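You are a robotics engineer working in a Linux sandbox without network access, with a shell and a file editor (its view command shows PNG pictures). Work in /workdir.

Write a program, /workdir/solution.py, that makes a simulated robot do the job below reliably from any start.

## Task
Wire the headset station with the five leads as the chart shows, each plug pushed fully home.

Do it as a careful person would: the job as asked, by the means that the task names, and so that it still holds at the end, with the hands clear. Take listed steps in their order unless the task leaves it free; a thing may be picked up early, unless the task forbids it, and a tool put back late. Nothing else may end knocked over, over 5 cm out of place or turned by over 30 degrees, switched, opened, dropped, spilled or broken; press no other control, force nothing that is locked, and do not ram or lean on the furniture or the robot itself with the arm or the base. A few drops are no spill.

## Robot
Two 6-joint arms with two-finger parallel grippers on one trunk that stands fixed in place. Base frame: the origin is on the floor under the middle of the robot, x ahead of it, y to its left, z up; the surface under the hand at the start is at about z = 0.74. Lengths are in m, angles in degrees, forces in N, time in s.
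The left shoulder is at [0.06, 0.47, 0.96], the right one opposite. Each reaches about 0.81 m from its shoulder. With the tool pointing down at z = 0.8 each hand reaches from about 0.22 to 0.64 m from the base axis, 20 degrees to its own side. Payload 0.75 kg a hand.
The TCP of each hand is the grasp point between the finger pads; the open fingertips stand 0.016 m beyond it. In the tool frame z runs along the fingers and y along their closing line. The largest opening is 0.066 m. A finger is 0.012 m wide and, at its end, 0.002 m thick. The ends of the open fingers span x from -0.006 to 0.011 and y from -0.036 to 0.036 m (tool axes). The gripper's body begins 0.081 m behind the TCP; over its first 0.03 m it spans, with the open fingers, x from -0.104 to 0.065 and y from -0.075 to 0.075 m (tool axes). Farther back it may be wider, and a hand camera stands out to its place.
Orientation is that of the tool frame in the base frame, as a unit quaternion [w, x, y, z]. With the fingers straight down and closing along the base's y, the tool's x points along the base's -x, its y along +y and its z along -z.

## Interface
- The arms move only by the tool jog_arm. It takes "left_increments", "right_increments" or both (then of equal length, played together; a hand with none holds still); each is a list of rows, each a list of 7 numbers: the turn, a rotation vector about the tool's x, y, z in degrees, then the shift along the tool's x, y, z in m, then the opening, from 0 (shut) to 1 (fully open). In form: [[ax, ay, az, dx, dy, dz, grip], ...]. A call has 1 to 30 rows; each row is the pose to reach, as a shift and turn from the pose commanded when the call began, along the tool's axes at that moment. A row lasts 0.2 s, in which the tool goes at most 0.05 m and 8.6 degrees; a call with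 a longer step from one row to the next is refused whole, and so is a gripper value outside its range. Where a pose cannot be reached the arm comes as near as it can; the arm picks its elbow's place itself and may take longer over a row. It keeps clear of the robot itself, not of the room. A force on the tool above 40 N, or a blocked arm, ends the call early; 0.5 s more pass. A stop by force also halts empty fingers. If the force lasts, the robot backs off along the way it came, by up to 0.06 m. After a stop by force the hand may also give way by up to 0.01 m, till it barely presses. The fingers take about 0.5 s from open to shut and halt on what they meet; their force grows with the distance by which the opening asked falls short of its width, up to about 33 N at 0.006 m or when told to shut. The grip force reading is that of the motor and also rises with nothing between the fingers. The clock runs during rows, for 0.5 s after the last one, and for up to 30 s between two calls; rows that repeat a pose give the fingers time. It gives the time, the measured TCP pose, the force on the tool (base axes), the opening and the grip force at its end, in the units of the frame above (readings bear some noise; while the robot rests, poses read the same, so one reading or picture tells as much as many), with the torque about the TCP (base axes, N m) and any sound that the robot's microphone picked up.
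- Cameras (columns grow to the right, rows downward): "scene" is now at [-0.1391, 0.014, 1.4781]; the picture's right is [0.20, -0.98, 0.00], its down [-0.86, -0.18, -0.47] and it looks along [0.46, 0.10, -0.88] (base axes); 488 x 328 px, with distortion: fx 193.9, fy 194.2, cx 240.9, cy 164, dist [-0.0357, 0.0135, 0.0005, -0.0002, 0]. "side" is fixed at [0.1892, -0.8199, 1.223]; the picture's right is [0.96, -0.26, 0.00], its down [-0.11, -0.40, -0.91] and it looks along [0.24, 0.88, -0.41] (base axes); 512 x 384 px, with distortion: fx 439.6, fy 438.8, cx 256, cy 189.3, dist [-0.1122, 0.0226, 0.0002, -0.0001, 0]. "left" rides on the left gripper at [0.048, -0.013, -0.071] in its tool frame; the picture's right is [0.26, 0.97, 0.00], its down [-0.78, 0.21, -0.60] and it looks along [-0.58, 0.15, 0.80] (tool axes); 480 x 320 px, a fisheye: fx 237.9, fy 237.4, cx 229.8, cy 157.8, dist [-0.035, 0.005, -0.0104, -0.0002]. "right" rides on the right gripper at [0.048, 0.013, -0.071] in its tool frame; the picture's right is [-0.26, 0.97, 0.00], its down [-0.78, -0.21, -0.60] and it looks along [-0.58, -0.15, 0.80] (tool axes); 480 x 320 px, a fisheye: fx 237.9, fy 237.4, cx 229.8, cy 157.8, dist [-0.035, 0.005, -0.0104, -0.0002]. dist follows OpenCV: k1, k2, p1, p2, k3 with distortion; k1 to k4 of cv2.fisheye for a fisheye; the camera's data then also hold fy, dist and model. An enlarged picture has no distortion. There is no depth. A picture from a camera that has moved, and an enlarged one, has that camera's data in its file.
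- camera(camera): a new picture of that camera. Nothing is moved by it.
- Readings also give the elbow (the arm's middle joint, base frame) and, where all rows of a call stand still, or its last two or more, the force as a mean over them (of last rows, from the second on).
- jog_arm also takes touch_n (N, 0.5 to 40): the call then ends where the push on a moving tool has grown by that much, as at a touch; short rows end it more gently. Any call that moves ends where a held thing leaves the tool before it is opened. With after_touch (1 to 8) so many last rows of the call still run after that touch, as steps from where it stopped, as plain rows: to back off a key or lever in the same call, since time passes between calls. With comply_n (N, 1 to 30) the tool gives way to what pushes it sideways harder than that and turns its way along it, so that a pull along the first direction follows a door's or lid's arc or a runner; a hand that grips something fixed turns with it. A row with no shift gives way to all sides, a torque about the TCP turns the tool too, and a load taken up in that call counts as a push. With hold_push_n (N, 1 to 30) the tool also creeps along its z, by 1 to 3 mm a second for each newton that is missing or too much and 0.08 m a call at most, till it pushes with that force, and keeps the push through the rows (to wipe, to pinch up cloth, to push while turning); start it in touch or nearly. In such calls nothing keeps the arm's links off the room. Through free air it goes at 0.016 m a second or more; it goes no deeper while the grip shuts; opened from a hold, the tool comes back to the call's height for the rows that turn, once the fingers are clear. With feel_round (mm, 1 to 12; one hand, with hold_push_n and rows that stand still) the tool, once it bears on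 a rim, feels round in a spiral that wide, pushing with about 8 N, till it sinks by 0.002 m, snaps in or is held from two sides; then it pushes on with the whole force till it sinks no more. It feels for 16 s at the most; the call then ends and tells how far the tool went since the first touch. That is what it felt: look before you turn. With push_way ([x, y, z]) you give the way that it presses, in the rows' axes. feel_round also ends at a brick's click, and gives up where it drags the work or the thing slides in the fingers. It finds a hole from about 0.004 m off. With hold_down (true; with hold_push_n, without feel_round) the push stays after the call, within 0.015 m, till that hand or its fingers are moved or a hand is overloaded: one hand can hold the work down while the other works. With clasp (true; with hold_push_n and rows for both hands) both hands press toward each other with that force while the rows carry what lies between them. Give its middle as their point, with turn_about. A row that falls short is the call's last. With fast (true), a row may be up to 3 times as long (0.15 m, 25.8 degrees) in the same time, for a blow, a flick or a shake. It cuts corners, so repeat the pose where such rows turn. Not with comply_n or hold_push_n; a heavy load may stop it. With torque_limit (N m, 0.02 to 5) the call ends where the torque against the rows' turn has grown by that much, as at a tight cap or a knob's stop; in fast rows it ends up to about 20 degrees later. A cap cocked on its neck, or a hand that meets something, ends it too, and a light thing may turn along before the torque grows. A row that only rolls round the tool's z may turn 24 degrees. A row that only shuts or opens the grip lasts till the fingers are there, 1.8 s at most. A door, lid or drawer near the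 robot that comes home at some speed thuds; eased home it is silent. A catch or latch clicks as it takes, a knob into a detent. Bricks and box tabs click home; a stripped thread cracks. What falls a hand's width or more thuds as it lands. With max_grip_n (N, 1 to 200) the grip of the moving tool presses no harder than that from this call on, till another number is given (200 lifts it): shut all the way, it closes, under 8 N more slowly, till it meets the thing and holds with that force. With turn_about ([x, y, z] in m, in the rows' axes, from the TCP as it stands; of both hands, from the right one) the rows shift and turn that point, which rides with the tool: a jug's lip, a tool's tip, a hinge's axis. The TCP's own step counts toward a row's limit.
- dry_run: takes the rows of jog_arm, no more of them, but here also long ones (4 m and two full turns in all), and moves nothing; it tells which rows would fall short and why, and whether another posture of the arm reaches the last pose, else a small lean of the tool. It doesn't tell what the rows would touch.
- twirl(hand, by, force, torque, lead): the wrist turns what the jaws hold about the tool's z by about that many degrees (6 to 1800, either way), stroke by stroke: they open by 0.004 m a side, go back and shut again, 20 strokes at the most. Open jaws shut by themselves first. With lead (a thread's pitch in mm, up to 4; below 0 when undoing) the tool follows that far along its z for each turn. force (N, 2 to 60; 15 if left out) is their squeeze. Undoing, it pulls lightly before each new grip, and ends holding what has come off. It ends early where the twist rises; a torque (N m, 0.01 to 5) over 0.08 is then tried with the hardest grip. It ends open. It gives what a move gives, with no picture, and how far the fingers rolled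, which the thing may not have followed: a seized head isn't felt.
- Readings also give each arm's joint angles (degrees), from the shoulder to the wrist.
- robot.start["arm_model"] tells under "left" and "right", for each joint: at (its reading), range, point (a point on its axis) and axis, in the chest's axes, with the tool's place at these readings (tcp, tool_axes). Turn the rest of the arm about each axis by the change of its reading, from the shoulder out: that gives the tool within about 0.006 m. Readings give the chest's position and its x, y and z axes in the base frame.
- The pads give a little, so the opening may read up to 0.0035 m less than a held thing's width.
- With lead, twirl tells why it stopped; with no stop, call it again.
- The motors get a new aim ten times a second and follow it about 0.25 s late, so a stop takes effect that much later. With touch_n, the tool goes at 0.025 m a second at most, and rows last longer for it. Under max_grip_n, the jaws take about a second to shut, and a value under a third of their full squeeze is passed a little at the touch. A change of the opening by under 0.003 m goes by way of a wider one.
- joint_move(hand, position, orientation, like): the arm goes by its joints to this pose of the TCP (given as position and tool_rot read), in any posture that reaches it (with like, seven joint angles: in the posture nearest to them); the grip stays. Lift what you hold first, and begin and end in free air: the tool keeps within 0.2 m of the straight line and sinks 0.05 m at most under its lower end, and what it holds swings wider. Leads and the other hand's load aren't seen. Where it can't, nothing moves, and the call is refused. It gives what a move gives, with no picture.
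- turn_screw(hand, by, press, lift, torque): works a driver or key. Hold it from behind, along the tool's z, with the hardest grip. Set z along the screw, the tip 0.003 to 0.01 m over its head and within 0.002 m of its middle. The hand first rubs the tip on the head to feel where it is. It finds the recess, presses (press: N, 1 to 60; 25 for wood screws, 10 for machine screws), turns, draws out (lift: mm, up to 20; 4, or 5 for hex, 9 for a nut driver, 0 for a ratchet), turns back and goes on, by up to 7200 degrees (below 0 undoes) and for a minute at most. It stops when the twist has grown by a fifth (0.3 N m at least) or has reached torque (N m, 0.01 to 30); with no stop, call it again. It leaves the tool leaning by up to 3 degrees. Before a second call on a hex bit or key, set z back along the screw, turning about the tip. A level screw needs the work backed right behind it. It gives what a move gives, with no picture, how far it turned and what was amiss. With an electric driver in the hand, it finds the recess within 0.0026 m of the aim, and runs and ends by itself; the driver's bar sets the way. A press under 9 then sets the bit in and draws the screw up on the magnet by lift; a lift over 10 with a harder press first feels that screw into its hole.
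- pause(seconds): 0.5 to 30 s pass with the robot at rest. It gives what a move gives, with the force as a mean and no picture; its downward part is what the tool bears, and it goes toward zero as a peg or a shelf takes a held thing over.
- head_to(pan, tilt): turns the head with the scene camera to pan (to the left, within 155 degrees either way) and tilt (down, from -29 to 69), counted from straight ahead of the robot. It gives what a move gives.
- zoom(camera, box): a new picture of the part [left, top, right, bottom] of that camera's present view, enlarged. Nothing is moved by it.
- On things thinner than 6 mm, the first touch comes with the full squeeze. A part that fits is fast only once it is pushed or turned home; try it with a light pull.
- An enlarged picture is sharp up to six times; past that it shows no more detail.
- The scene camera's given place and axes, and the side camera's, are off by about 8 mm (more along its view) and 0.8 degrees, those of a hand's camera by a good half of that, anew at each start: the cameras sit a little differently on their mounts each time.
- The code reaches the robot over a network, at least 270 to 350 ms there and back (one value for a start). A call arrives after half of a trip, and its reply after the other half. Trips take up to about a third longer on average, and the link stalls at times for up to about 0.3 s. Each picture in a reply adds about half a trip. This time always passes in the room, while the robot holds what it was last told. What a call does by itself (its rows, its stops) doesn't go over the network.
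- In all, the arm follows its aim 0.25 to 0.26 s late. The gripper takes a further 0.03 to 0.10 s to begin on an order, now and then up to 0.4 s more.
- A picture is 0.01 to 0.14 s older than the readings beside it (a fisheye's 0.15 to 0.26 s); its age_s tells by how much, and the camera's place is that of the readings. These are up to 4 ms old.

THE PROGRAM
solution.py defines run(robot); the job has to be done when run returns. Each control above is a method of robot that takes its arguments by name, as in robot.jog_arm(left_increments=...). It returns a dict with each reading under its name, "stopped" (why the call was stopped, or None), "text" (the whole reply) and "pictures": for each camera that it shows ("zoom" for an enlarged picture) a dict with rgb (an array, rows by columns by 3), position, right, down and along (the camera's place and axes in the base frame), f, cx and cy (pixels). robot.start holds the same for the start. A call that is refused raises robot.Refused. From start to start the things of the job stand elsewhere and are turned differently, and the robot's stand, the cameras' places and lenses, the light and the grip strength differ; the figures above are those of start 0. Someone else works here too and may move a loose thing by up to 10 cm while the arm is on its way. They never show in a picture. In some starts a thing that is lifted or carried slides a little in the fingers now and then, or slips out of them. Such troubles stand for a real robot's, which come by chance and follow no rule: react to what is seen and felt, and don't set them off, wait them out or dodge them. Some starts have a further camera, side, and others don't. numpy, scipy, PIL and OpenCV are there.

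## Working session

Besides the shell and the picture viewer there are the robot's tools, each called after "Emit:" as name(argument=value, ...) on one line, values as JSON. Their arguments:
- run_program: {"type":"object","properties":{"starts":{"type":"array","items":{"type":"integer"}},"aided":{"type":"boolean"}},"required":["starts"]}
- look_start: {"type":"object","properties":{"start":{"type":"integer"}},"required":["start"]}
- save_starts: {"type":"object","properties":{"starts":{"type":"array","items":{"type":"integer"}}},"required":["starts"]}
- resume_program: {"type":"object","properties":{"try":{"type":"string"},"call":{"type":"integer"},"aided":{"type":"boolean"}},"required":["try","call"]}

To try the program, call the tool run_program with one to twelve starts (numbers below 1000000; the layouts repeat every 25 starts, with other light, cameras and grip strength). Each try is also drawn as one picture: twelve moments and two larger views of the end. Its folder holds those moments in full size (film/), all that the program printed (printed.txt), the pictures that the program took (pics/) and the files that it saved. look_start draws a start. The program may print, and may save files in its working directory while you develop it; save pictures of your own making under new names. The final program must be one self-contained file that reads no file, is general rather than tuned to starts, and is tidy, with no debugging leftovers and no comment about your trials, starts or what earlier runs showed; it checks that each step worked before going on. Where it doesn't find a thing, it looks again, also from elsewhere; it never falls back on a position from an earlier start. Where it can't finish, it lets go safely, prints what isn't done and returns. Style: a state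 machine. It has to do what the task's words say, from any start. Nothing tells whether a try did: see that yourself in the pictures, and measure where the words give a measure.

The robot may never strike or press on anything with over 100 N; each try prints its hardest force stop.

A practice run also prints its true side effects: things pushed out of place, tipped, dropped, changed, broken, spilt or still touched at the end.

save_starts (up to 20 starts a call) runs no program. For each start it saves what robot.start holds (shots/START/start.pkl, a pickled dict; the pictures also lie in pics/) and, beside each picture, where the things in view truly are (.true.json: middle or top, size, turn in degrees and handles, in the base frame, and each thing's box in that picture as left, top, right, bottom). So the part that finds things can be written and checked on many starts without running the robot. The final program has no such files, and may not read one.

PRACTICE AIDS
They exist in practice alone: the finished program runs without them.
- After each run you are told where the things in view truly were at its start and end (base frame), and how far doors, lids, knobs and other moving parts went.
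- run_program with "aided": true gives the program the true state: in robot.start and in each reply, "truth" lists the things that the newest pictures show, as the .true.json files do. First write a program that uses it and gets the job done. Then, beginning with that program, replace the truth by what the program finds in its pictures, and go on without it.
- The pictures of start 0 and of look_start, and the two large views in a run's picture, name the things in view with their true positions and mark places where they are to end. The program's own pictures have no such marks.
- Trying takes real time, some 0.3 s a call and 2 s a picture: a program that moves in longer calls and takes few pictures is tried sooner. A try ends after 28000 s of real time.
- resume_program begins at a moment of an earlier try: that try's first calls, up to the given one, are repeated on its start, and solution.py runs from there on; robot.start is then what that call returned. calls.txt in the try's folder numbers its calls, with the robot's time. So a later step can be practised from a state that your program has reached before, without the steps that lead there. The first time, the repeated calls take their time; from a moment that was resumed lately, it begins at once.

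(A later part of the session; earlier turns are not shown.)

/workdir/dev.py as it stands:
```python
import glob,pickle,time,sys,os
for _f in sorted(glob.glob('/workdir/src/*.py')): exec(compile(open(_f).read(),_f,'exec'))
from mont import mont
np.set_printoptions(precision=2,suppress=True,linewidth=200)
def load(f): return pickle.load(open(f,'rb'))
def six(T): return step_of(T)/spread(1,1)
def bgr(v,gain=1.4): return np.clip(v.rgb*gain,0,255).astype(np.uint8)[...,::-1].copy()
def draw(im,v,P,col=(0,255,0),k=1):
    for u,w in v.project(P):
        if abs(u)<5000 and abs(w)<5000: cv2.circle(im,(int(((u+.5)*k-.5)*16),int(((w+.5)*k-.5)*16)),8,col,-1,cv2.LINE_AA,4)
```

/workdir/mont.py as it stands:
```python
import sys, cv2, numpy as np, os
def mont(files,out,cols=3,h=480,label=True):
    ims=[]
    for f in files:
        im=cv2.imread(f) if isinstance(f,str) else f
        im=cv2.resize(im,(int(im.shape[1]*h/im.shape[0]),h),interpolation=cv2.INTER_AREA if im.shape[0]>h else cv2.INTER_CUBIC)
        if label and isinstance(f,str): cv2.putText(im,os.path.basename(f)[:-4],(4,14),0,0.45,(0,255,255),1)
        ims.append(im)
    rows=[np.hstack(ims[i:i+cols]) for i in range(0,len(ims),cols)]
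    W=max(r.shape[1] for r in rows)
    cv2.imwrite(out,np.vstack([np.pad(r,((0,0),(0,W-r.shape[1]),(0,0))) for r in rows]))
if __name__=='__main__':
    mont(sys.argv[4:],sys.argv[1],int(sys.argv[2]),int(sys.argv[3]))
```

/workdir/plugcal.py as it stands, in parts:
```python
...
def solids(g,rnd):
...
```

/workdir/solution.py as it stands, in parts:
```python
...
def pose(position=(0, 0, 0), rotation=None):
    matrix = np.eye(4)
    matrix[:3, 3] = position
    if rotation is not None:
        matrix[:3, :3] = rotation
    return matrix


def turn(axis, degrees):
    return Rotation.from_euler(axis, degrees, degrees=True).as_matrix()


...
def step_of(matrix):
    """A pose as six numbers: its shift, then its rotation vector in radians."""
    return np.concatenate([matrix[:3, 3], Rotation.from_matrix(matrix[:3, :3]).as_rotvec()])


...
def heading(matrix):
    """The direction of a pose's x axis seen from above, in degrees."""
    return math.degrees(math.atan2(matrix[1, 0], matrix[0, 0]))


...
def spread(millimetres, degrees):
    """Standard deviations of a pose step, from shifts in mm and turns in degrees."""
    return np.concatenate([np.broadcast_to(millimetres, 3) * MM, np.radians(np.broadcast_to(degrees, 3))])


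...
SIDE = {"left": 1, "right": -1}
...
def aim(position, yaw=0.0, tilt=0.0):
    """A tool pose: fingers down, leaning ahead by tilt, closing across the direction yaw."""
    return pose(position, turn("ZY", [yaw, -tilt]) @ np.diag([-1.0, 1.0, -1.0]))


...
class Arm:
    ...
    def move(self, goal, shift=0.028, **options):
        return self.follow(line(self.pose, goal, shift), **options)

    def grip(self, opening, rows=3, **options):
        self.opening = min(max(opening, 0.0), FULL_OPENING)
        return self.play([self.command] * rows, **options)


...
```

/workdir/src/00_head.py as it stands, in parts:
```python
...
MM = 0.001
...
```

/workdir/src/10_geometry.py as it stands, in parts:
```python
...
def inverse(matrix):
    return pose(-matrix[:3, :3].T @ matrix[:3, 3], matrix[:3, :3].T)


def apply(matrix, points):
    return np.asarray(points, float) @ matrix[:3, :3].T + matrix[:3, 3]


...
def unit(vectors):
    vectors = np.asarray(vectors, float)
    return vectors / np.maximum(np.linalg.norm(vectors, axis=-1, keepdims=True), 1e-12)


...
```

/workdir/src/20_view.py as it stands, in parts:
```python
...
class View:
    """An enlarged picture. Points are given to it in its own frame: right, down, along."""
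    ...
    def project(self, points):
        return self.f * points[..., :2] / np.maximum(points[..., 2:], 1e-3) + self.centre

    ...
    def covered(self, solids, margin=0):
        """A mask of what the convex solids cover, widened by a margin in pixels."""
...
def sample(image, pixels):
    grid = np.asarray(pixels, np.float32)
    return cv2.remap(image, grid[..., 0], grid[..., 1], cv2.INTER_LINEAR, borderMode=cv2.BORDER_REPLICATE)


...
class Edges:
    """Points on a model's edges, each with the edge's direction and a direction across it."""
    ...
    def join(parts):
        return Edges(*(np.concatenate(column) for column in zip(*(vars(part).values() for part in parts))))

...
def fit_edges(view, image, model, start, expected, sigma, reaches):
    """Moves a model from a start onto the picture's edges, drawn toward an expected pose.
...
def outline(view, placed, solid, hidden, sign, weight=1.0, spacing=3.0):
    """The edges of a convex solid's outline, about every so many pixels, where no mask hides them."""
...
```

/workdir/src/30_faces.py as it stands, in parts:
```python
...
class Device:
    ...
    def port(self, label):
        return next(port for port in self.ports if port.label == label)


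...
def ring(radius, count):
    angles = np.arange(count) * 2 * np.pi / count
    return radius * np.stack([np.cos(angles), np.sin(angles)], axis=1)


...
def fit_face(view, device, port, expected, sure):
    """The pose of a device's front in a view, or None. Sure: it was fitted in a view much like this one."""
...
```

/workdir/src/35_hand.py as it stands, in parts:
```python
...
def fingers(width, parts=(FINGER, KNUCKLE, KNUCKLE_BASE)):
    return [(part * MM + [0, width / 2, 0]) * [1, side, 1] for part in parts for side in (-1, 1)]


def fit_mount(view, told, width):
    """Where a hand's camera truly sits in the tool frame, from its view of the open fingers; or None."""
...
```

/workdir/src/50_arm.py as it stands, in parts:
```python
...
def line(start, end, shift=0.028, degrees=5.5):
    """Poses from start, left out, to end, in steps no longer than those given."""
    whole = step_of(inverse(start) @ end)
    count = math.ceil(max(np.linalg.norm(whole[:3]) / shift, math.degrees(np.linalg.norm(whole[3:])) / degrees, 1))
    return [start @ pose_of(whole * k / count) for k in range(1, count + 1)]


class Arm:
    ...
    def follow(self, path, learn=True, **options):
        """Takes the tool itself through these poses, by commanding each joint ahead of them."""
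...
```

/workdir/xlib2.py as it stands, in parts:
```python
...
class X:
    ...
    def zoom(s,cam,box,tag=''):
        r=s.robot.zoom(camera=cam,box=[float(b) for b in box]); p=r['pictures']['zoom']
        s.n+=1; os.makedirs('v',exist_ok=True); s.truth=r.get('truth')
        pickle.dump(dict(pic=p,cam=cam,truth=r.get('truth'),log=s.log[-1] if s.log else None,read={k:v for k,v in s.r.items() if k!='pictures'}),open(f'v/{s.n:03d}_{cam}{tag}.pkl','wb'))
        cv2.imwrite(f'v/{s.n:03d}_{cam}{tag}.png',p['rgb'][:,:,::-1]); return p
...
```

View /workdir/tmp/a.png

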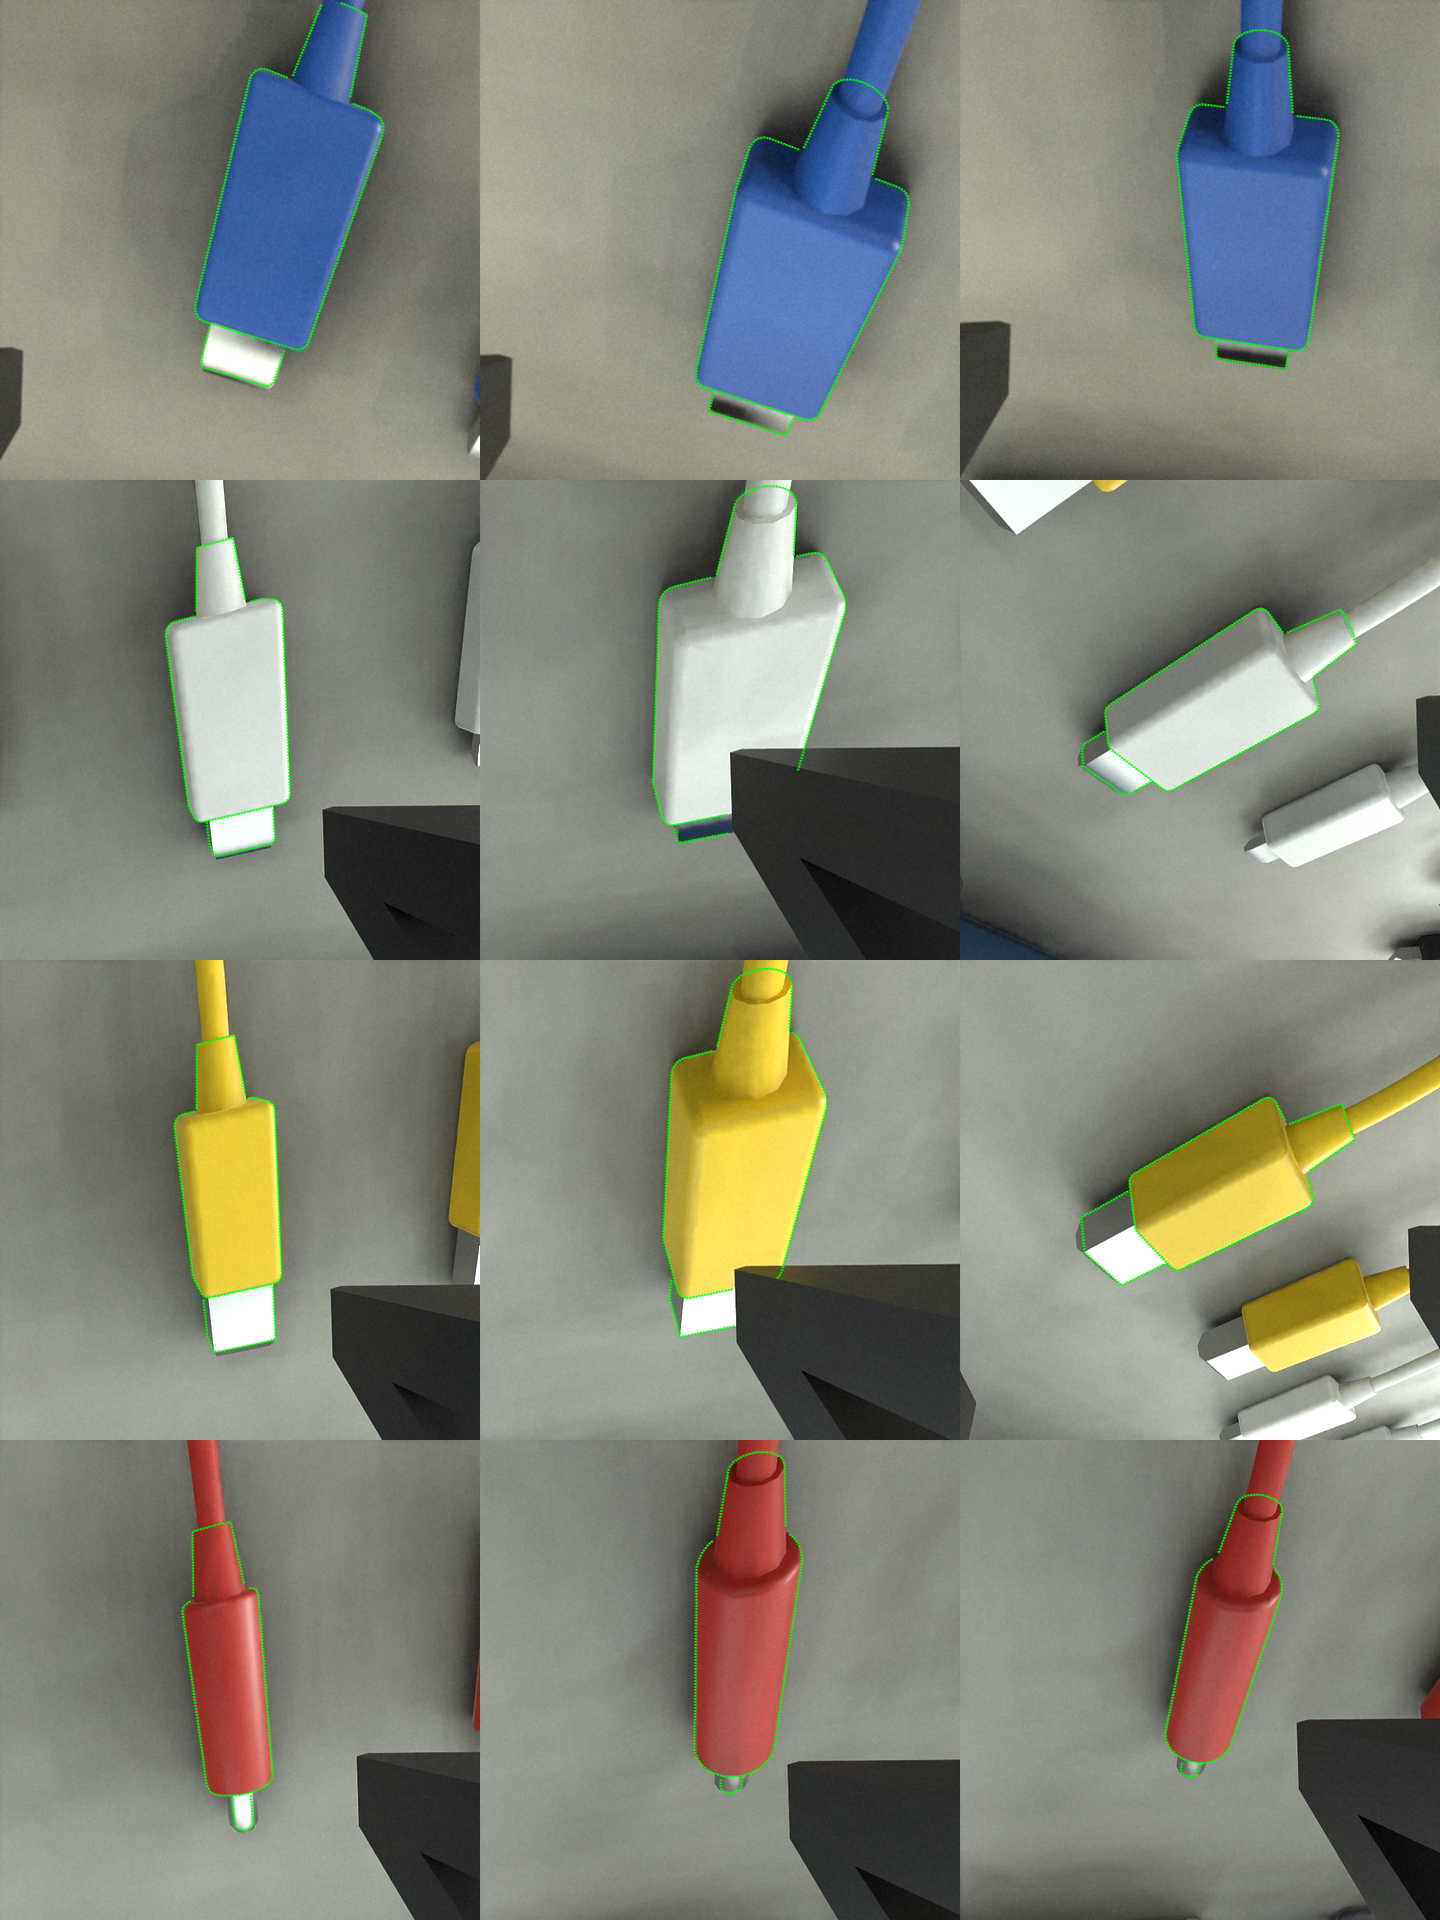

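```bash
cd /workdir
cat > src/40_plugs.py <<'E'
# ---------------------------------------------------------------------------------------------
# The plugs. A plug's frame lies in the middle of its body's front: x along the tip, y to the left
# ---------------------------------------------------------------------------------------------

BOOT = (9.0, 4.0, 2.8)    # the sleeve behind a plug: its length and its two radii, in mm


@dataclass(frozen=True)
class Plug:
    name: str
    body: tuple           # length, width, height in mm
    tip: tuple
    round: bool = False


USB_A = Plug("USB-A", (32, 18, 9.6), (9, 12, 4.5))
USB_C = Plug("USB-C", (28, 14, 8.6), (7, 8.3, 2.6))
HDMI = Plug("HDMI", (32, 21, 11), (9, 14, 4.5))
RJ45 = Plug("RJ45", (27.8, 14.4, 12.9), (13, 11.7, 8))
BARREL = Plug("barrel", (30, 11.8, 11.8), (9, 5.5, 5.5), True)


def lathed(profile):
    return np.vstack([np.insert(ring(radius, 24), 0, x, axis=1) for x, radius in profile]) * MM


@functools.cache
def plug_solids(plug):
    """A plug's body, tip and boot as convex solids."""
    length, width, _ = plug.body
    boot = lathed([(-length, BOOT[1]), (-length - BOOT[0], BOOT[2])])
    if plug.round:
        body = lathed([(x, width / 2 - inset) for depth, inset in ((0, 1.1), (0.33, 0.33), (1.1, 0))
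                       for x in (-depth, depth - length)])
        tip = lathed([(0, plug.tip[1] / 2), (plug.tip[0] - 1.5, plug.tip[1] / 2), (plug.tip[0], plug.tip[1] / 2 - 1)])
        return body, tip, boot
    radius, corners = 1.7, np.array(list(itertools.product((-1, 1), repeat=3)))
    octant = unit([point for point in itertools.product((0, 0.4, 1), repeat=3) if max(point) == 1])
    body = np.vstack([corner * (np.array(plug.body) / 2 - radius + radius * octant) for corner in corners])
    tip = np.array([[x, y * (plug.tip[1] / 2 - inset), z * (plug.tip[2] / 2 - inset)] for _, y, z in corners[:4]
                    for x, inset in ((0, 0), (plug.tip[0] - 1.8, 0), (plug.tip[0], 0.9))])
    return (body - [length / 2, 0, 0]) * MM, tip * MM, boot


def plug_edges(view, plug, placed):
    body, tip, boot = plug_solids(plug)
    behind_boot = view.covered([apply(placed, boot)], 3)
    on_body = view.covered([apply(placed, body)], 3)
    lead = lathed([(-plug.body[0] - BOOT[0] + 1, 3.2), (-plug.body[0] - BOOT[0] - 8, 5)])
    return Edges.join([outline(view, placed, body, view.hidden | behind_boot, 0),
                       outline(view, placed, tip, view.hidden | on_body, 0, 0.3),
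                       outline(view, placed, boot, view.hidden | on_body | view.covered([apply(placed, lead)]), 0)])


E
cat > src/55_hand.py <<'E'
class Hand(Arm):
    """An arm with its camera."""

    def __init__(self, robot, side):
        super().__init__(robot, side)
        self.lens = robot.start["pictures"][side]
        self.mount = inverse(self.pose) @ View(self.lens).pose

    def pixel(self, point):
        """Where a point of the tool frame appears in the camera's whole, fisheye picture."""
        x, y, z = apply(inverse(self.mount), point)
        off_axis = math.atan2(math.hypot(x, y), z)
        radius = off_axis * np.polyval([*self.lens["dist"][::-1], 1], off_axis ** 2)
        return np.array([self.lens["cx"], self.lens["cy"]]) + self.lens["f"] * radius * unit([x, y])

    def look(self, point, size):
        """A view so many pixels of the whole picture wide, round a point of the tool frame."""
        height, width = self.lens["rgb"].shape[:2]
        u, v = np.clip(self.pixel(point), size / 2, [width - size / 2, height - size / 2])
        reply = self.robot.zoom(camera=self.side, box=[float(x) for x in (u - size / 2, v - size / 2, u + size / 2, v + size / 2)])
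        view = View(reply["pictures"]["zoom"])
        view.pose = self.pose @ self.mount
        view.hidden = view.covered([apply(inverse(self.mount), part) for part in fingers(self.width)], view.f / 80)
        return view


E
python3 - <<'E'
import pickle
s=pickle.load(open('/workdir/shots/0/start.pkl','rb'))
print(s.keys()); print({k:(v if k!='rgb' else v.shape) for k,v in s['pictures']['left'].items()}); print(s['text'][:1500])
E
```

```text
dict_keys(['stopped', 'text', 'clock', 'left_position', 'left_tool_rot', 'left_wrist_force', 'left_moment', 'left_width', 'left_grasp_force', 'left_joint angles', 'left_elbow', 'right_position', 'right_tool_rot', 'right_wrist_force', 'right_moment', 'right_width', 'right_grasp_force', 'right_joint angles', 'right_elbow', 'chest position', 'chest axes', 'head pan, tilt', 'pictures', 'arm_model'])
{'position': array([0.3368, 0.1501, 1.0418]), 'right': array([-0.256 ,  0.9666,  0.0115]), 'down': array([0.7819, 0.2   , 0.5905]), 'along': array([ 0.5684,  0.1602, -0.807 ]), 'f': 237.9, 'cx': 229.8, 'cy': 157.8, 'fy': 237.4, 'dist': array([-0.035 ,  0.005 , -0.0104, -0.0002]), 'model': 'fisheye', 'age_s': 0.228, 'rgb': (320, 480, 3)}
clock: 0.0
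left_position: [0.3844, 0.1642, 0.9697]
left_tool_rot: [-0.005, 0.0, 1.0, 0.004]
left_wrist_force: [0.4, 0.6, -0.8]
left_moment: [-0.04, -0.03, -0.02]
left_width: 0.0659
left_grasp_force: 0.1
left_joint angles: [43.3, 19.0, 0.0, 81.6, 0.1, 80.3, 43.3]
left_elbow: [0.1721, 0.365, 1.224]
right_position: [0.3047, -0.1814, 1.0696]
right_tool_rot: [-0.004, 0.0, 1.0, -0.005]
right_wrist_force: [0.4, -0.2, -0.4]
right_moment: [0.0, 0.01, -0.02]
right_width: 0.0659
right_grasp_force: 0.1
right_joint angles: [49.8, 4.2, 0.0, 83.1, 0.0, 93.5, 49.7]
right_elbow: [0.1119, -0.4079, 1.2551]
chest position: [0.0, -0.0002, 0.96]
chest axes: [[1.0, 0.0, 0.0], [0.0, 1.0, 0.0], [0.0, 0.0, 1.0]]
head pan, tilt: [11.7, 61.9]
```

```bash
cd /workdir; python3 - <<'E'
from mont import mont
mont([f'shots/{i}/pics/000_{"left" if i%2 else "right"}.png' for i in range(25)],'tmp/a.png',5,256,label=False)
E
```

```text
(no output)
```

View /workdir/tmp/a.png

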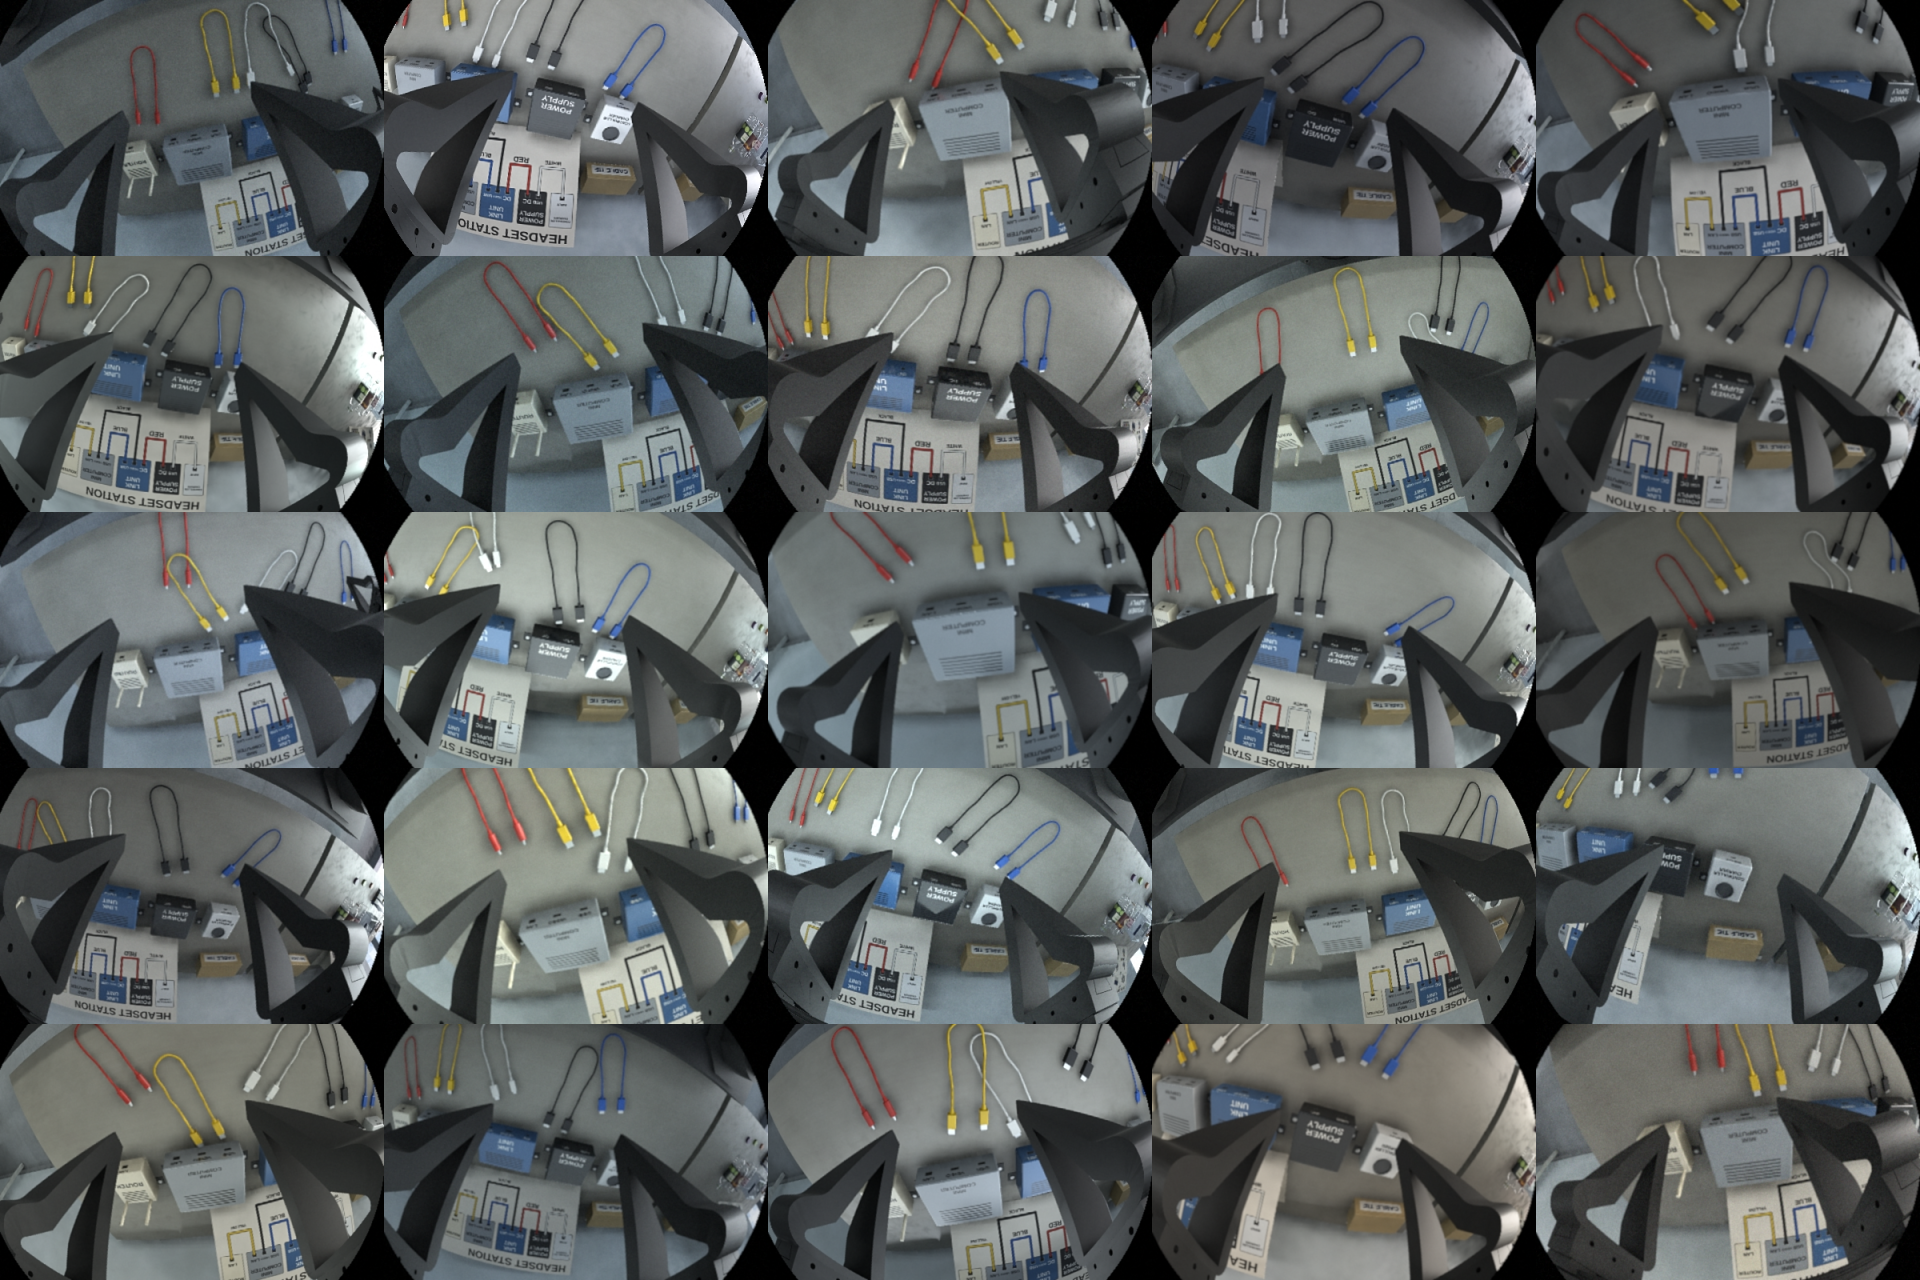

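```bash
cd /workdir; cat >> src/40_plugs.py <<'E'
def fit_plug(view, plug, start, expected, sigma, reach=3):
    """A plug's pose in a view, from a start within about reach mm of it."""
    middle = pose([-plug.body[0] / 2 * MM, 0, 0])

    def model(placed):
        edges = plug_edges(view, plug, placed @ inverse(middle))
        edges.points = edges.points - middle[:3, 3]
        return edges

    reaches = np.array([reach, reach, 0.7 * reach, 1.5, 1.2, 0.9, 0.7, 0.5]) * MM
    fit = fit_edges(view, view.smooth, model, start @ middle, expected @ middle, sigma, reaches)
    return Fit(fit.pose @ inverse(middle), fit.share, fit.count, fit.sigma)


def table_points(view, pixels, height=TABLE):
    rays = view.ray(pixels) @ view.pose[:3, :3].T
    return view.pose[:3, 3] + rays * (height - view.pose[2, 3]) / np.minimum(rays[..., 2:], -1e-3)


def tints(view, on_table):
    """For each colour of lead, how surely each pixel has it, judged against the table round it."""
    v, u = np.mgrid[:view.height, :view.width]
    logs = np.log(view.smooth + 6)
    u, v = u / view.width - 0.5, v / view.height - 0.5
    terms = np.stack([np.ones_like(u), u, v, u * u, u * v, v * v], axis=-1).astype(np.float32)
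    known = on_table[::5, ::5]
    rows, values = terms[::5, ::5][known], logs[::5, ::5][known]
    shading = np.vstack([np.median(values, axis=0), np.zeros((5, 3))])
    for tolerance in (0.25, 0.15, 0.1, 0.1):
        weight = 1 / (1 + (np.linalg.norm(values - rows @ shading, axis=1, keepdims=True) / tolerance) ** 2) ** 2
        shading = np.linalg.solve(rows.T @ (rows * weight) + np.diag([0, 1, 1, 3, 3, 3]), rows.T @ (values * weight))
    red, green, blue = np.moveaxis(logs - terms @ shading.astype(np.float32), -1, 0)
    light, chroma = (red + green + blue) / 3, np.maximum(np.abs(red - green), np.abs(blue - green))

    def above(value, low, high):
        return np.clip((value - low) / (high - low), 0, 1)

    return {"blue": above(blue - red, 0.3, 0.6),
            "red": above(red - green, 0.3, 0.6),
            "yellow": above(green - blue, 0.35, 0.7) * above(green - red, -0.6, -0.4),
            "white": above(light, 0.12, 0.28) * above(-chroma, -0.3, -0.15),
            "black": above(-light, 0.3, 0.6) * above(-chroma, -0.35, -0.2)}


@functools.cache
def plug_probes(plug):
    """Points of a lying plug, from its middle: on its body, on its boot, and (twice over) clear of it."""
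    length, width, height = np.array(plug.body) * [0.5, 0.5, 0.5 if not plug.round else 0.2]
    body = [(x, y, height) for x in np.linspace(2.5 - length, length - 2.5, 5) for y in (2.5 - width, 0, width - 2.5)]
    boot = [(-length - x, 0, 1) for x in (3, 6, 9, 13)]
    clear = [(x, y * (width + 3)) for x in np.linspace(2 - length, length - 2, 4) for y in (-1, 1)]
    clear += [(-length - x, y * 7.5) for x in (4, 8) for y in (-1, 1)]
    clear += [(length + x, y) for x, y in ((3.5, -width + 1), (3.5, width - 1), (plug.tip[0] + 4, 0), (plug.tip[0] + 8, 0))]
    return [np.array(points, np.float32) * MM
            for points in (body, boot, [(*p, height) for p in clear], [(*p, -height) for p in clear])]


def search_plugs(view, tint, on_table, plug):
    """Likely places of plugs lying in a view, best first: (score, pose in the base frame)."""
    level = TABLE + plug.body[2] / 2 * MM
    tint = np.where(view.hidden > 0, 0.5, tint * on_table).astype(np.float32)
    thick = cv2.distanceTransform(((tint > 0.5) & (view.hidden == 0)).astype(np.uint8), cv2.DIST_L2, 3)
    v, u = np.nonzero((thick >= cv2.dilate(thick, np.ones((5, 5)))) & (thick > 1))
    places = table_points(view, np.stack([u, v], axis=1), level)
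    radii = thick[v, u] * apply(inverse(view.pose), places)[:, 2] / view.f
    seeds = []
    for index in np.argsort(-radii):
        if 3.3 * MM < radii[index] < 25 * MM and all(np.linalg.norm(places[index] - seed) > 10 * MM for seed in seeds):
            seeds.append(places[index])
    shifts = np.array([(x, y, 0) for x in range(-12, 13, 2) for y in range(-12, 13, 2)]) * MM
    turns = np.array([turn("z", yaw) for yaw in range(0, 360, 8)])
    found = []
    for seed in seeds[:14]:
        values = []
        for probes in plug_probes(plug):
            points = (seed + shifts)[:, None, None] + (turns @ probes.T).transpose(0, 2, 1)
            pixels = view.project(apply(inverse(view.pose), points))
            values.append(sample(tint, pixels.reshape(-1, len(probes), 2)))
        score = 0.7 * values[0].mean(axis=1) + 0.3 * values[1].mean(axis=1) - np.minimum(*values[2:]).mean(axis=1)
        shift, way = divmod(int(score.argmax()), len(turns))
        found.append((float(score.max()), pose(seed + shifts[shift], turns[way])))
    best = []
    for score, middle in sorted(found, key=lambda item: -item[0]):
        if all(np.linalg.norm((middle - other)[:3, 3]) > 11 * MM for _, other in best):
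            best.append((score, middle))
    return [(score, middle @ pose([plug.body[0] / 2 * MM, 0, 0])) for score, middle in best]


E
cat > xlib3.py <<'E'
import pickle, os, time, sys
np.set_printoptions(precision=2,suppress=True,linewidth=200)
def six(T): return step_of(T)/spread(1,1)
def say(*a):
    with open('out.txt','a') as f: print(*a,file=f)
class Spy:
    """records pictures and calls"""
    def __init__(s,robot): s.r=robot; s.start=robot.start; s.Refused=robot.Refused; s.n=0; s.calls=0; s.truth=robot.start.get('truth'); s.last=robot.start; s.tag=''; s.extra=None
    def __getattr__(s,name):
        f=getattr(s.r,name)
        def call(**kw):
            r=f(**kw); s.calls+=1
            if name=='zoom':
                s.n+=1; os.makedirs('v',exist_ok=True); s.truth=r.get('truth'); p=r['pictures']['zoom']; fn=f'v/{s.n:03d}_{kw["camera"]}{s.tag}'
                pickle.dump(dict(pic=p,cam=kw['camera'],truth=s.truth,extra=s.extra,read={k:v for k,v in s.last.items() if k not in('pictures','arm_model')}),open(fn+'.pkl','wb'))
                cv2.imwrite(fn+'.png',p['rgb'][:,:,::-1])
            elif 'left_position' in r:
                s.last=r
                ex=[l for l in r['text'].split('\n') if not l.startswith(('left_','right_','chest','head','clock','left joints','right joints','stops so'))]
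                if ex: say('   >>',s.calls,name,r['stopped'],ex)
            return r
        return call
def true_plugs(R,colour): return [t for t in R.truth if t['name']==colour+' plug']
def tpose(t,plug): return pose(t['centre'],turn('z',t['yaw']+90))@pose([(t['size'][2]/2-plug.tip[0]*MM),0,0])
def table_mask(v,xmax=0.52):
    vv,uu=np.mgrid[:v.height,:v.width]; P=table_points(v,np.stack([uu,vv],-1))
    return (P[...,0]<xmax)&(P[...,0]>0.2)&(v.hidden==0)
def save_state(R,H,name,**kw):
    pickle.dump(dict(calls=R.calls,H={h:{k:v for k,v in vars(a).items() if k not in('robot','reply')} for h,a in H.items()},**kw),open(name+'.state','wb')); say('STATE',name,R.calls)
def load_state(R,f):
    d=pickle.load(open(f,'rb')); H={}
    for h,v in d['H'].items():
        a=Hand.__new__(Hand); a.__dict__.update(v); a.robot=R; H[h]=a
    R.calls=d['calls']; return H,d
def calib(R,a):
    a.move(aim([0.31,0.42*SIDE[a.side],0.84],0,-5)); R.tag='_mount'
    v=a.look([0,0,0.0],300); v.hidden[:]=0; m=fit_mount(v,a.mount,a.width); say('mount',None if m is None else (m-a.mount)[:3,3]/MM)
    if m is not None: a.mount=m
def held_at(plug,tilt,back=None):
    """tool pose in the plug's frame"""
    back=plug.body[0]/2 if back is None else back
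    t=math.radians(tilt); tipz=(-plug.body[2]/2+0.7+5*math.sin(abs(t)))*MM
    return aim([-back*MM+(tipz*-1)*math.tan(t),0,tipz],0,tilt)@pose([0,0,-0.016])
def see_plug(R,a,colour,plug,near,size=170):
    R.tag='_'+colour; v=a.look(apply(inverse(a.pose),apply(near,[-0.015,0,0])),size); m=table_mask(v)
    c=search_plugs(v,tints(v,m)[colour],m,plug); c=[x for x in c if x[0]>0.4]
    s,T=min(c,key=lambda x:np.linalg.norm((x[1]-near)[:3,3])); T=inverse(v.pose)@T
    f=fit_plug(v,plug,T,T,spread(20,[4,4,15])); say('plug',s,f.share,f.count,six(v.pose@f.pose)); return v.pose@f.pose
def pick(R,a,colour,plug,P,tilt):
    G=held_at(plug,tilt); flat=lambda P:pose(P[:3,3],turn('z',heading(P)))
    a.opening=0.05
    a.move(pose([0,0,0.07])@flat(P)@pose([0.02,0,0])@G); P=see_plug(R,a,colour,plug,P,220)
    a.opening=plug.body[1]*MM+0.02
    a.move(pose([0,0,0.025])@flat(P)@G); P=see_plug(R,a,colour,plug,P)
    a.move(flat(P)@G,0.005); say('at',six(inverse(flat(P)@G)@a.pose),a.force)
    R.tag='_down'; a.look([0,0,0.01],170)
    a.grip(0,5); say('grip',a.width,a.reply[a.side+'_grasp_force'],a.force)
    a.move(pose([0,0,0.04])@a.pose,0.01); say('lifted',a.width)
    return see_held(R,a,plug,inverse(G))
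def see_held(R,a,plug,P,size=170):
    R.tag='_held'; v=a.look([0,0,0.01],size); T=inverse(a.mount)@P
    f=max([fit_plug(v,plug,T@pose([x*MM,0,z*MM]),T,spread([5,1,4],[2,10,2])) for x,z in ((0,0),(3,0),(-3,0),(0,3),(0,-3))],key=lambda f:f.share*f.count)
    say('held',f.share,f.count,six(inverse(P)@a.mount@f.pose),f.sigma/spread(1,1)); return a.mount@f.pose
def see_face(R,a,dev,port,D,sure,size=200):
    R.tag='_face'; v=a.look(apply(inverse(a.pose),apply(D,[0,port.y*MM,0.006])),size)
    f=fit_face(v,dev,port,inverse(v.pose)@D,sure)
    say('face',None if f is None else (f.share,f.count,six(v.pose@f.pose@pose([0,port.y*MM,0])))); return None if f is None else v.pose@f.pose
E
cat > mkexp.sh <<'E'
cat src/*.py xlib3.py exp.py > solution.py
E
cat > exp.py <<'E'
def run(robot):
    R=Spy(robot); H={h:Hand(R,h) for h in SIDE}; t0=time.time()
    H['left'].move(aim([0.25,0.45,1.0],0,10)); a=H['right']; calib(R,a)
    dev=DEVICES['mini computer']; port=dev.port('LAN'); plug=RJ45; tilt=18
    D=pose([0.541,-0.204,0.766]); G=held_at(plug,tilt); S=lambda D:D@pose([0,port.y*MM,0])
    a.move(pose([-0.05,0,0.04])@S(D)@G); D=see_face(R,a,dev,port,D,False,260)
    a.move(S(D)@pose([-0.025,0,0.005])@G); D=see_face(R,a,dev,port,D,True)
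    a.move(S(D)@pose([-0.018,0,0])@G); D=see_face(R,a,dev,port,D,True)
    a.move(pose([-0.03,0,0.05])@a.pose)
    P=pose([0.431+0.012,-0.137,0.746])
    Pin=pick(R,a,'yellow',plug,P,tilt)
    a.move(S(D)@pose([-0.04,0,0.02])@inverse(Pin))
    a.move(S(D)@pose([-0.03,0,0])@inverse(Pin)); Pin=see_held(R,a,plug,Pin)
    for k in range(2):
        a.move(S(D)@pose([-0.022+0.003*k,0,0])@inverse(Pin),0.003); say('pre',six(inverse(S(D))@a.pose@Pin),a.force)
    Pin=see_held(R,a,plug,Pin); say(true_plugs(R,'yellow'))
    save_state(R,H,'pre',D=D,Pin=Pin); say(time.time()-t0)
E
sh mkexp.sh; python3 -c "import solution"
```

```text
(no output)
```

Emit:
run_program(starts=[0], aided=true)

```text
start 0: the program ran to its end; ended at 45 s after 25 calls; force stops 0; side effects: st yellow lead b is still touched; picture: runs/009_start0/film.png
truly, at the start (base frame, m): white lead middle [0.326, -0.013, 0.744]; white plug middle [0.42, 0.054, 0.745], turned -63.0 degrees; white plug middle [0.427, -0.052, 0.745], turned -91.0 degrees; red lead middle [0.372, -0.286, 0.743]; red plug middle [0.477, -0.287, 0.746], turned -104.0 degrees; red plug middle [0.465, -0.334, 0.746], turned -104.0 degrees; black lead middle [0.359, 0.052, 0.743]; black plug middle [0.45, 0.112, 0.746], turned -72.0 degrees; black plug middle [0.475, 0.098, 0.746], turned -62.0 degrees; blue lead middle [0.263, 0.228, 0.743]; blue plug middle [0.363, 0.262, 0.745], turned -84.0 degrees; blue plug middle [0.368, 0.215, 0.745], turned -84.0 degrees; yellow lead middle [0.329, -0.111, 0.743]; yellow plug middle [0.432, -0.089, 0.746], turned -91.0 degrees; yellow plug middle [0.431, -0.137, 0.746], turned -91.0 degrees
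truly, at the end (base frame, m): white lead middle [0.326, -0.013, 0.744]; white plug middle [0.42, 0.054, 0.745], turned -63.0 degrees; white plug middle [0.427, -0.052, 0.745], turned -91.0 degrees; red lead middle [0.372, -0.286, 0.743]; red plug middle [0.477, -0.287, 0.746], turned -104.0 degrees; red plug middle [0.465, -0.334, 0.746], turned -104.0 degrees; black lead middle [0.359, 0.052, 0.743]; black plug middle [0.45, 0.112, 0.746], turned -72.0 degrees; black plug middle [0.475, 0.098, 0.746], turned -62.0 degrees; blue lead middle [0.263, 0.228, 0.743]; blue plug middle [0.363, 0.262, 0.745], turned -84.0 degrees; blue plug middle [0.368, 0.215, 0.745], turned -84.0 degrees; yellow lead middle [0.389, -0.216, 0.749]; yellow plug middle [0.437, -0.094, 0.746], turned -39.0 degrees; yellow plug middle [0.508, -0.262, 0.766], turned -90.0 degrees; wiring chart middle [0.805, -0.017, 0.873], turned -87.0 degrees
```

```bash
cd /workdir; cat runs/009_start0/out.txt; python3 mont.py tmp/a.png 5 390 runs/009_start0/v/*.png
```

```text
mount [-2.63 -1.88  6.03]
face (0.99812734082397, 533, array([ 545.45, -261.17,  765.1 ,   -1.58,    0.46,    0.73]))
face (0.9973118279569892, 371, array([ 543.43, -259.77,  765.75,   -1.71,    0.75,    0.79]))
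face (0.9974554707379135, 392, array([ 543.26, -259.78,  766.06,   -1.66,    0.89,    0.71]))
plug 1.0 0.9685990338164252 135 [ 449.72 -137.42  748.09   -1.51    0.41   -0.66]
plug 1.0 0.9687662675689744 205 [ 448.22 -135.63  748.28   -1.33   -0.11   -0.52]
at [ 0.86  0.22 -0.05  0.09 -0.   -0.37] [ 1.1  1.  -0.1]
grip 0.0135 33.5 [1.8 1.2 0.1]
lifted 0.0135
held 0.9512195121951219 138 [ 0.09 -0.31  1.04 -0.93 -1.89 -1.86] [0.36 0.07 0.39 0.85 0.91 0.27]
held 0.90625 120 [ 0.14  0.06  0.07  0.18 -0.95  0.3 ] [0.37 0.08 0.44 0.82 1.19 0.31]
pre [-20.46   0.74   0.16   0.22  -0.06  -0.07] [ 1.6  1.1 -2.2]
pre [-19.14  -0.     0.02   0.03  -0.02   0.05] [ 1.9  2.3 -1. ]
held 0.9239574816026166 127 [-0.28  0.07  0.09 -0.27  0.95  0.08] [0.37 0.07 0.4  0.81 1.01 0.26]
[{'name': 'yellow plug', 'centre': [0.437, -0.094, 0.746], 'size': [0.014, 0.013, 0.05], 'yaw': -39.0, 'tilt': 90, 'foot_top_z': [0.74, 0.753]}, {'name': 'yellow plug', 'centre': [0.508, -0.262, 0.766], 'size': [0.014, 0.013, 0.05], 'yaw': -90.0, 'tilt': 88, 'foot_top_z': [0.759, 0.774]}]
STATE pre 25
35.41626954078674
```

View /workdir/tmp/a.png

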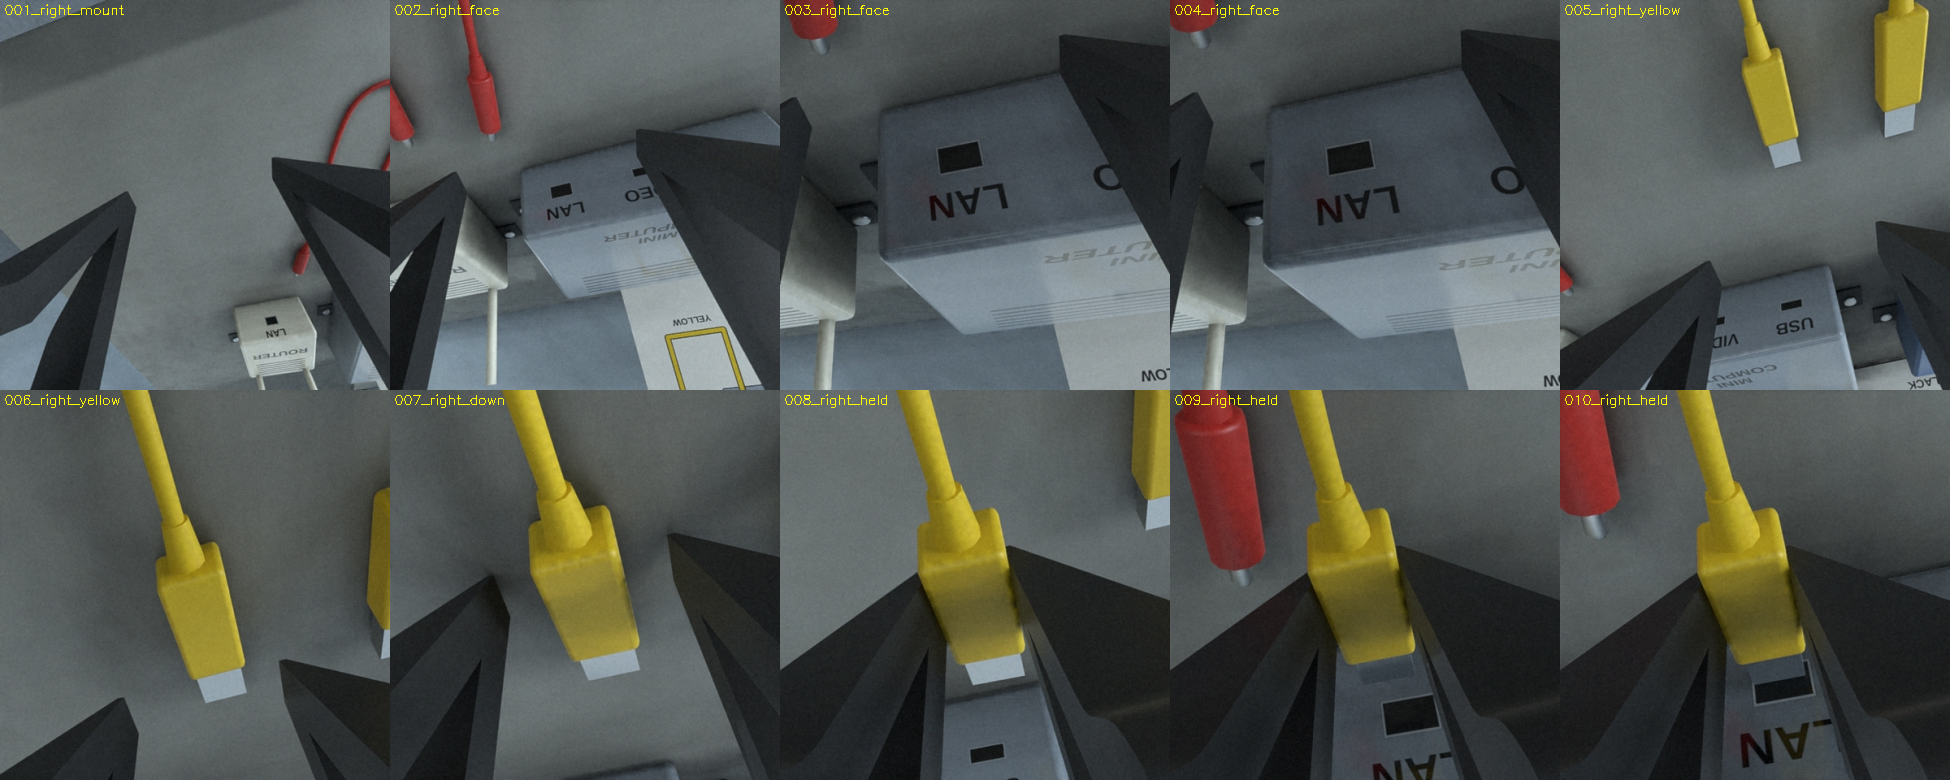

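```bash
cd /workdir
cat > exp.py <<'E'
def run(robot):
    R=Spy(robot); H,d=load_state(R,'/workdir/runs/009_start0/pre.state'); a=H['right']; D,Pin=d['D'],d['Pin']
    dev=DEVICES['mini computer']; port=dev.port('LAN'); plug=RJ45; S=D@pose([0,port.y*MM,0])
    for x in (-15,-12,-9,-6,-3,0,2,4,6,8):
        a.follow(line(a.pose,S@pose([x*MM,0,0])@inverse(Pin),0.002),learn=x<-13); say(x,six(inverse(S)@a.pose@Pin),a.force,a.width)
        if x in (-9,0,8): Pin2=see_held(R,a,plug,Pin); say(true_plugs(R,'yellow')[1])
    for x in (-2,-4,-7,-10,-15,-22):
        a.follow(line(a.pose,S@pose([x*MM,0,0])@inverse(Pin),0.002),learn=False); say(x,six(inverse(S)@a.pose@Pin),a.force,a.width)
    Pin2=see_held(R,a,plug,Pin); say(true_plugs(R,'yellow')[1])
E
sh mkexp.sh
```

```text
(no output)
```

Emit:
resume_program(try="009_start0", call=25, aided=true)

```text
start 0: the program ran to its end; ended at 83 s after 20 calls; force stops 3, the hardest at 40 N; side effects: st yellow lead b is still touched; picture: runs/010_start0/film.png
truly, at the start (base frame, m): white lead middle [0.326, -0.013, 0.744]; white plug middle [0.42, 0.054, 0.745], turned -63.0 degrees; white plug middle [0.427, -0.052, 0.745], turned -91.0 degrees; red lead middle [0.372, -0.286, 0.743]; red plug middle [0.477, -0.287, 0.746], turned -104.0 degrees; red plug middle [0.465, -0.334, 0.746], turned -104.0 degrees; black lead middle [0.359, 0.052, 0.743]; black plug middle [0.45, 0.112, 0.746], turned -72.0 degrees; black plug middle [0.475, 0.098, 0.746], turned -62.0 degrees; blue lead middle [0.263, 0.228, 0.743]; blue plug middle [0.363, 0.262, 0.745], turned -84.0 degrees; blue plug middle [0.368, 0.215, 0.745], turned -84.0 degrees; yellow lead middle [0.329, -0.111, 0.743]; yellow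 plug middle [0.432, -0.089, 0.746], turned -91.0 degrees; yellow plug middle [0.431, -0.137, 0.746], turned -91.0 degrees
truly, at the end (base frame, m): white lead middle [0.326, -0.013, 0.744]; white plug middle [0.42, 0.054, 0.745], turned -63.0 degrees; white plug middle [0.427, -0.052, 0.745], turned -91.0 degrees; red lead middle [0.372, -0.286, 0.743]; red plug middle [0.477, -0.287, 0.746], turned -104.0 degrees; red plug middle [0.465, -0.334, 0.746], turned -104.0 degrees; black lead middle [0.359, 0.052, 0.743]; black plug middle [0.45, 0.112, 0.746], turned -72.0 degrees; black plug middle [0.475, 0.098, 0.746], turned -62.0 degrees; blue lead middle [0.263, 0.228, 0.743]; blue plug middle [0.363, 0.262, 0.745], turned -84.0 degrees; blue plug middle [0.368, 0.215, 0.745], turned -84.0 degrees; yellow lead middle [0.39, -0.219, 0.749]; yellow plug middle [0.438, -0.094, 0.746], turned -34.0 degrees; yellow plug middle [0.507, -0.265, 0.768], turned -88.0 degrees; wiring chart middle [0.805, -0.017, 0.873], turned -87.0 degrees
```

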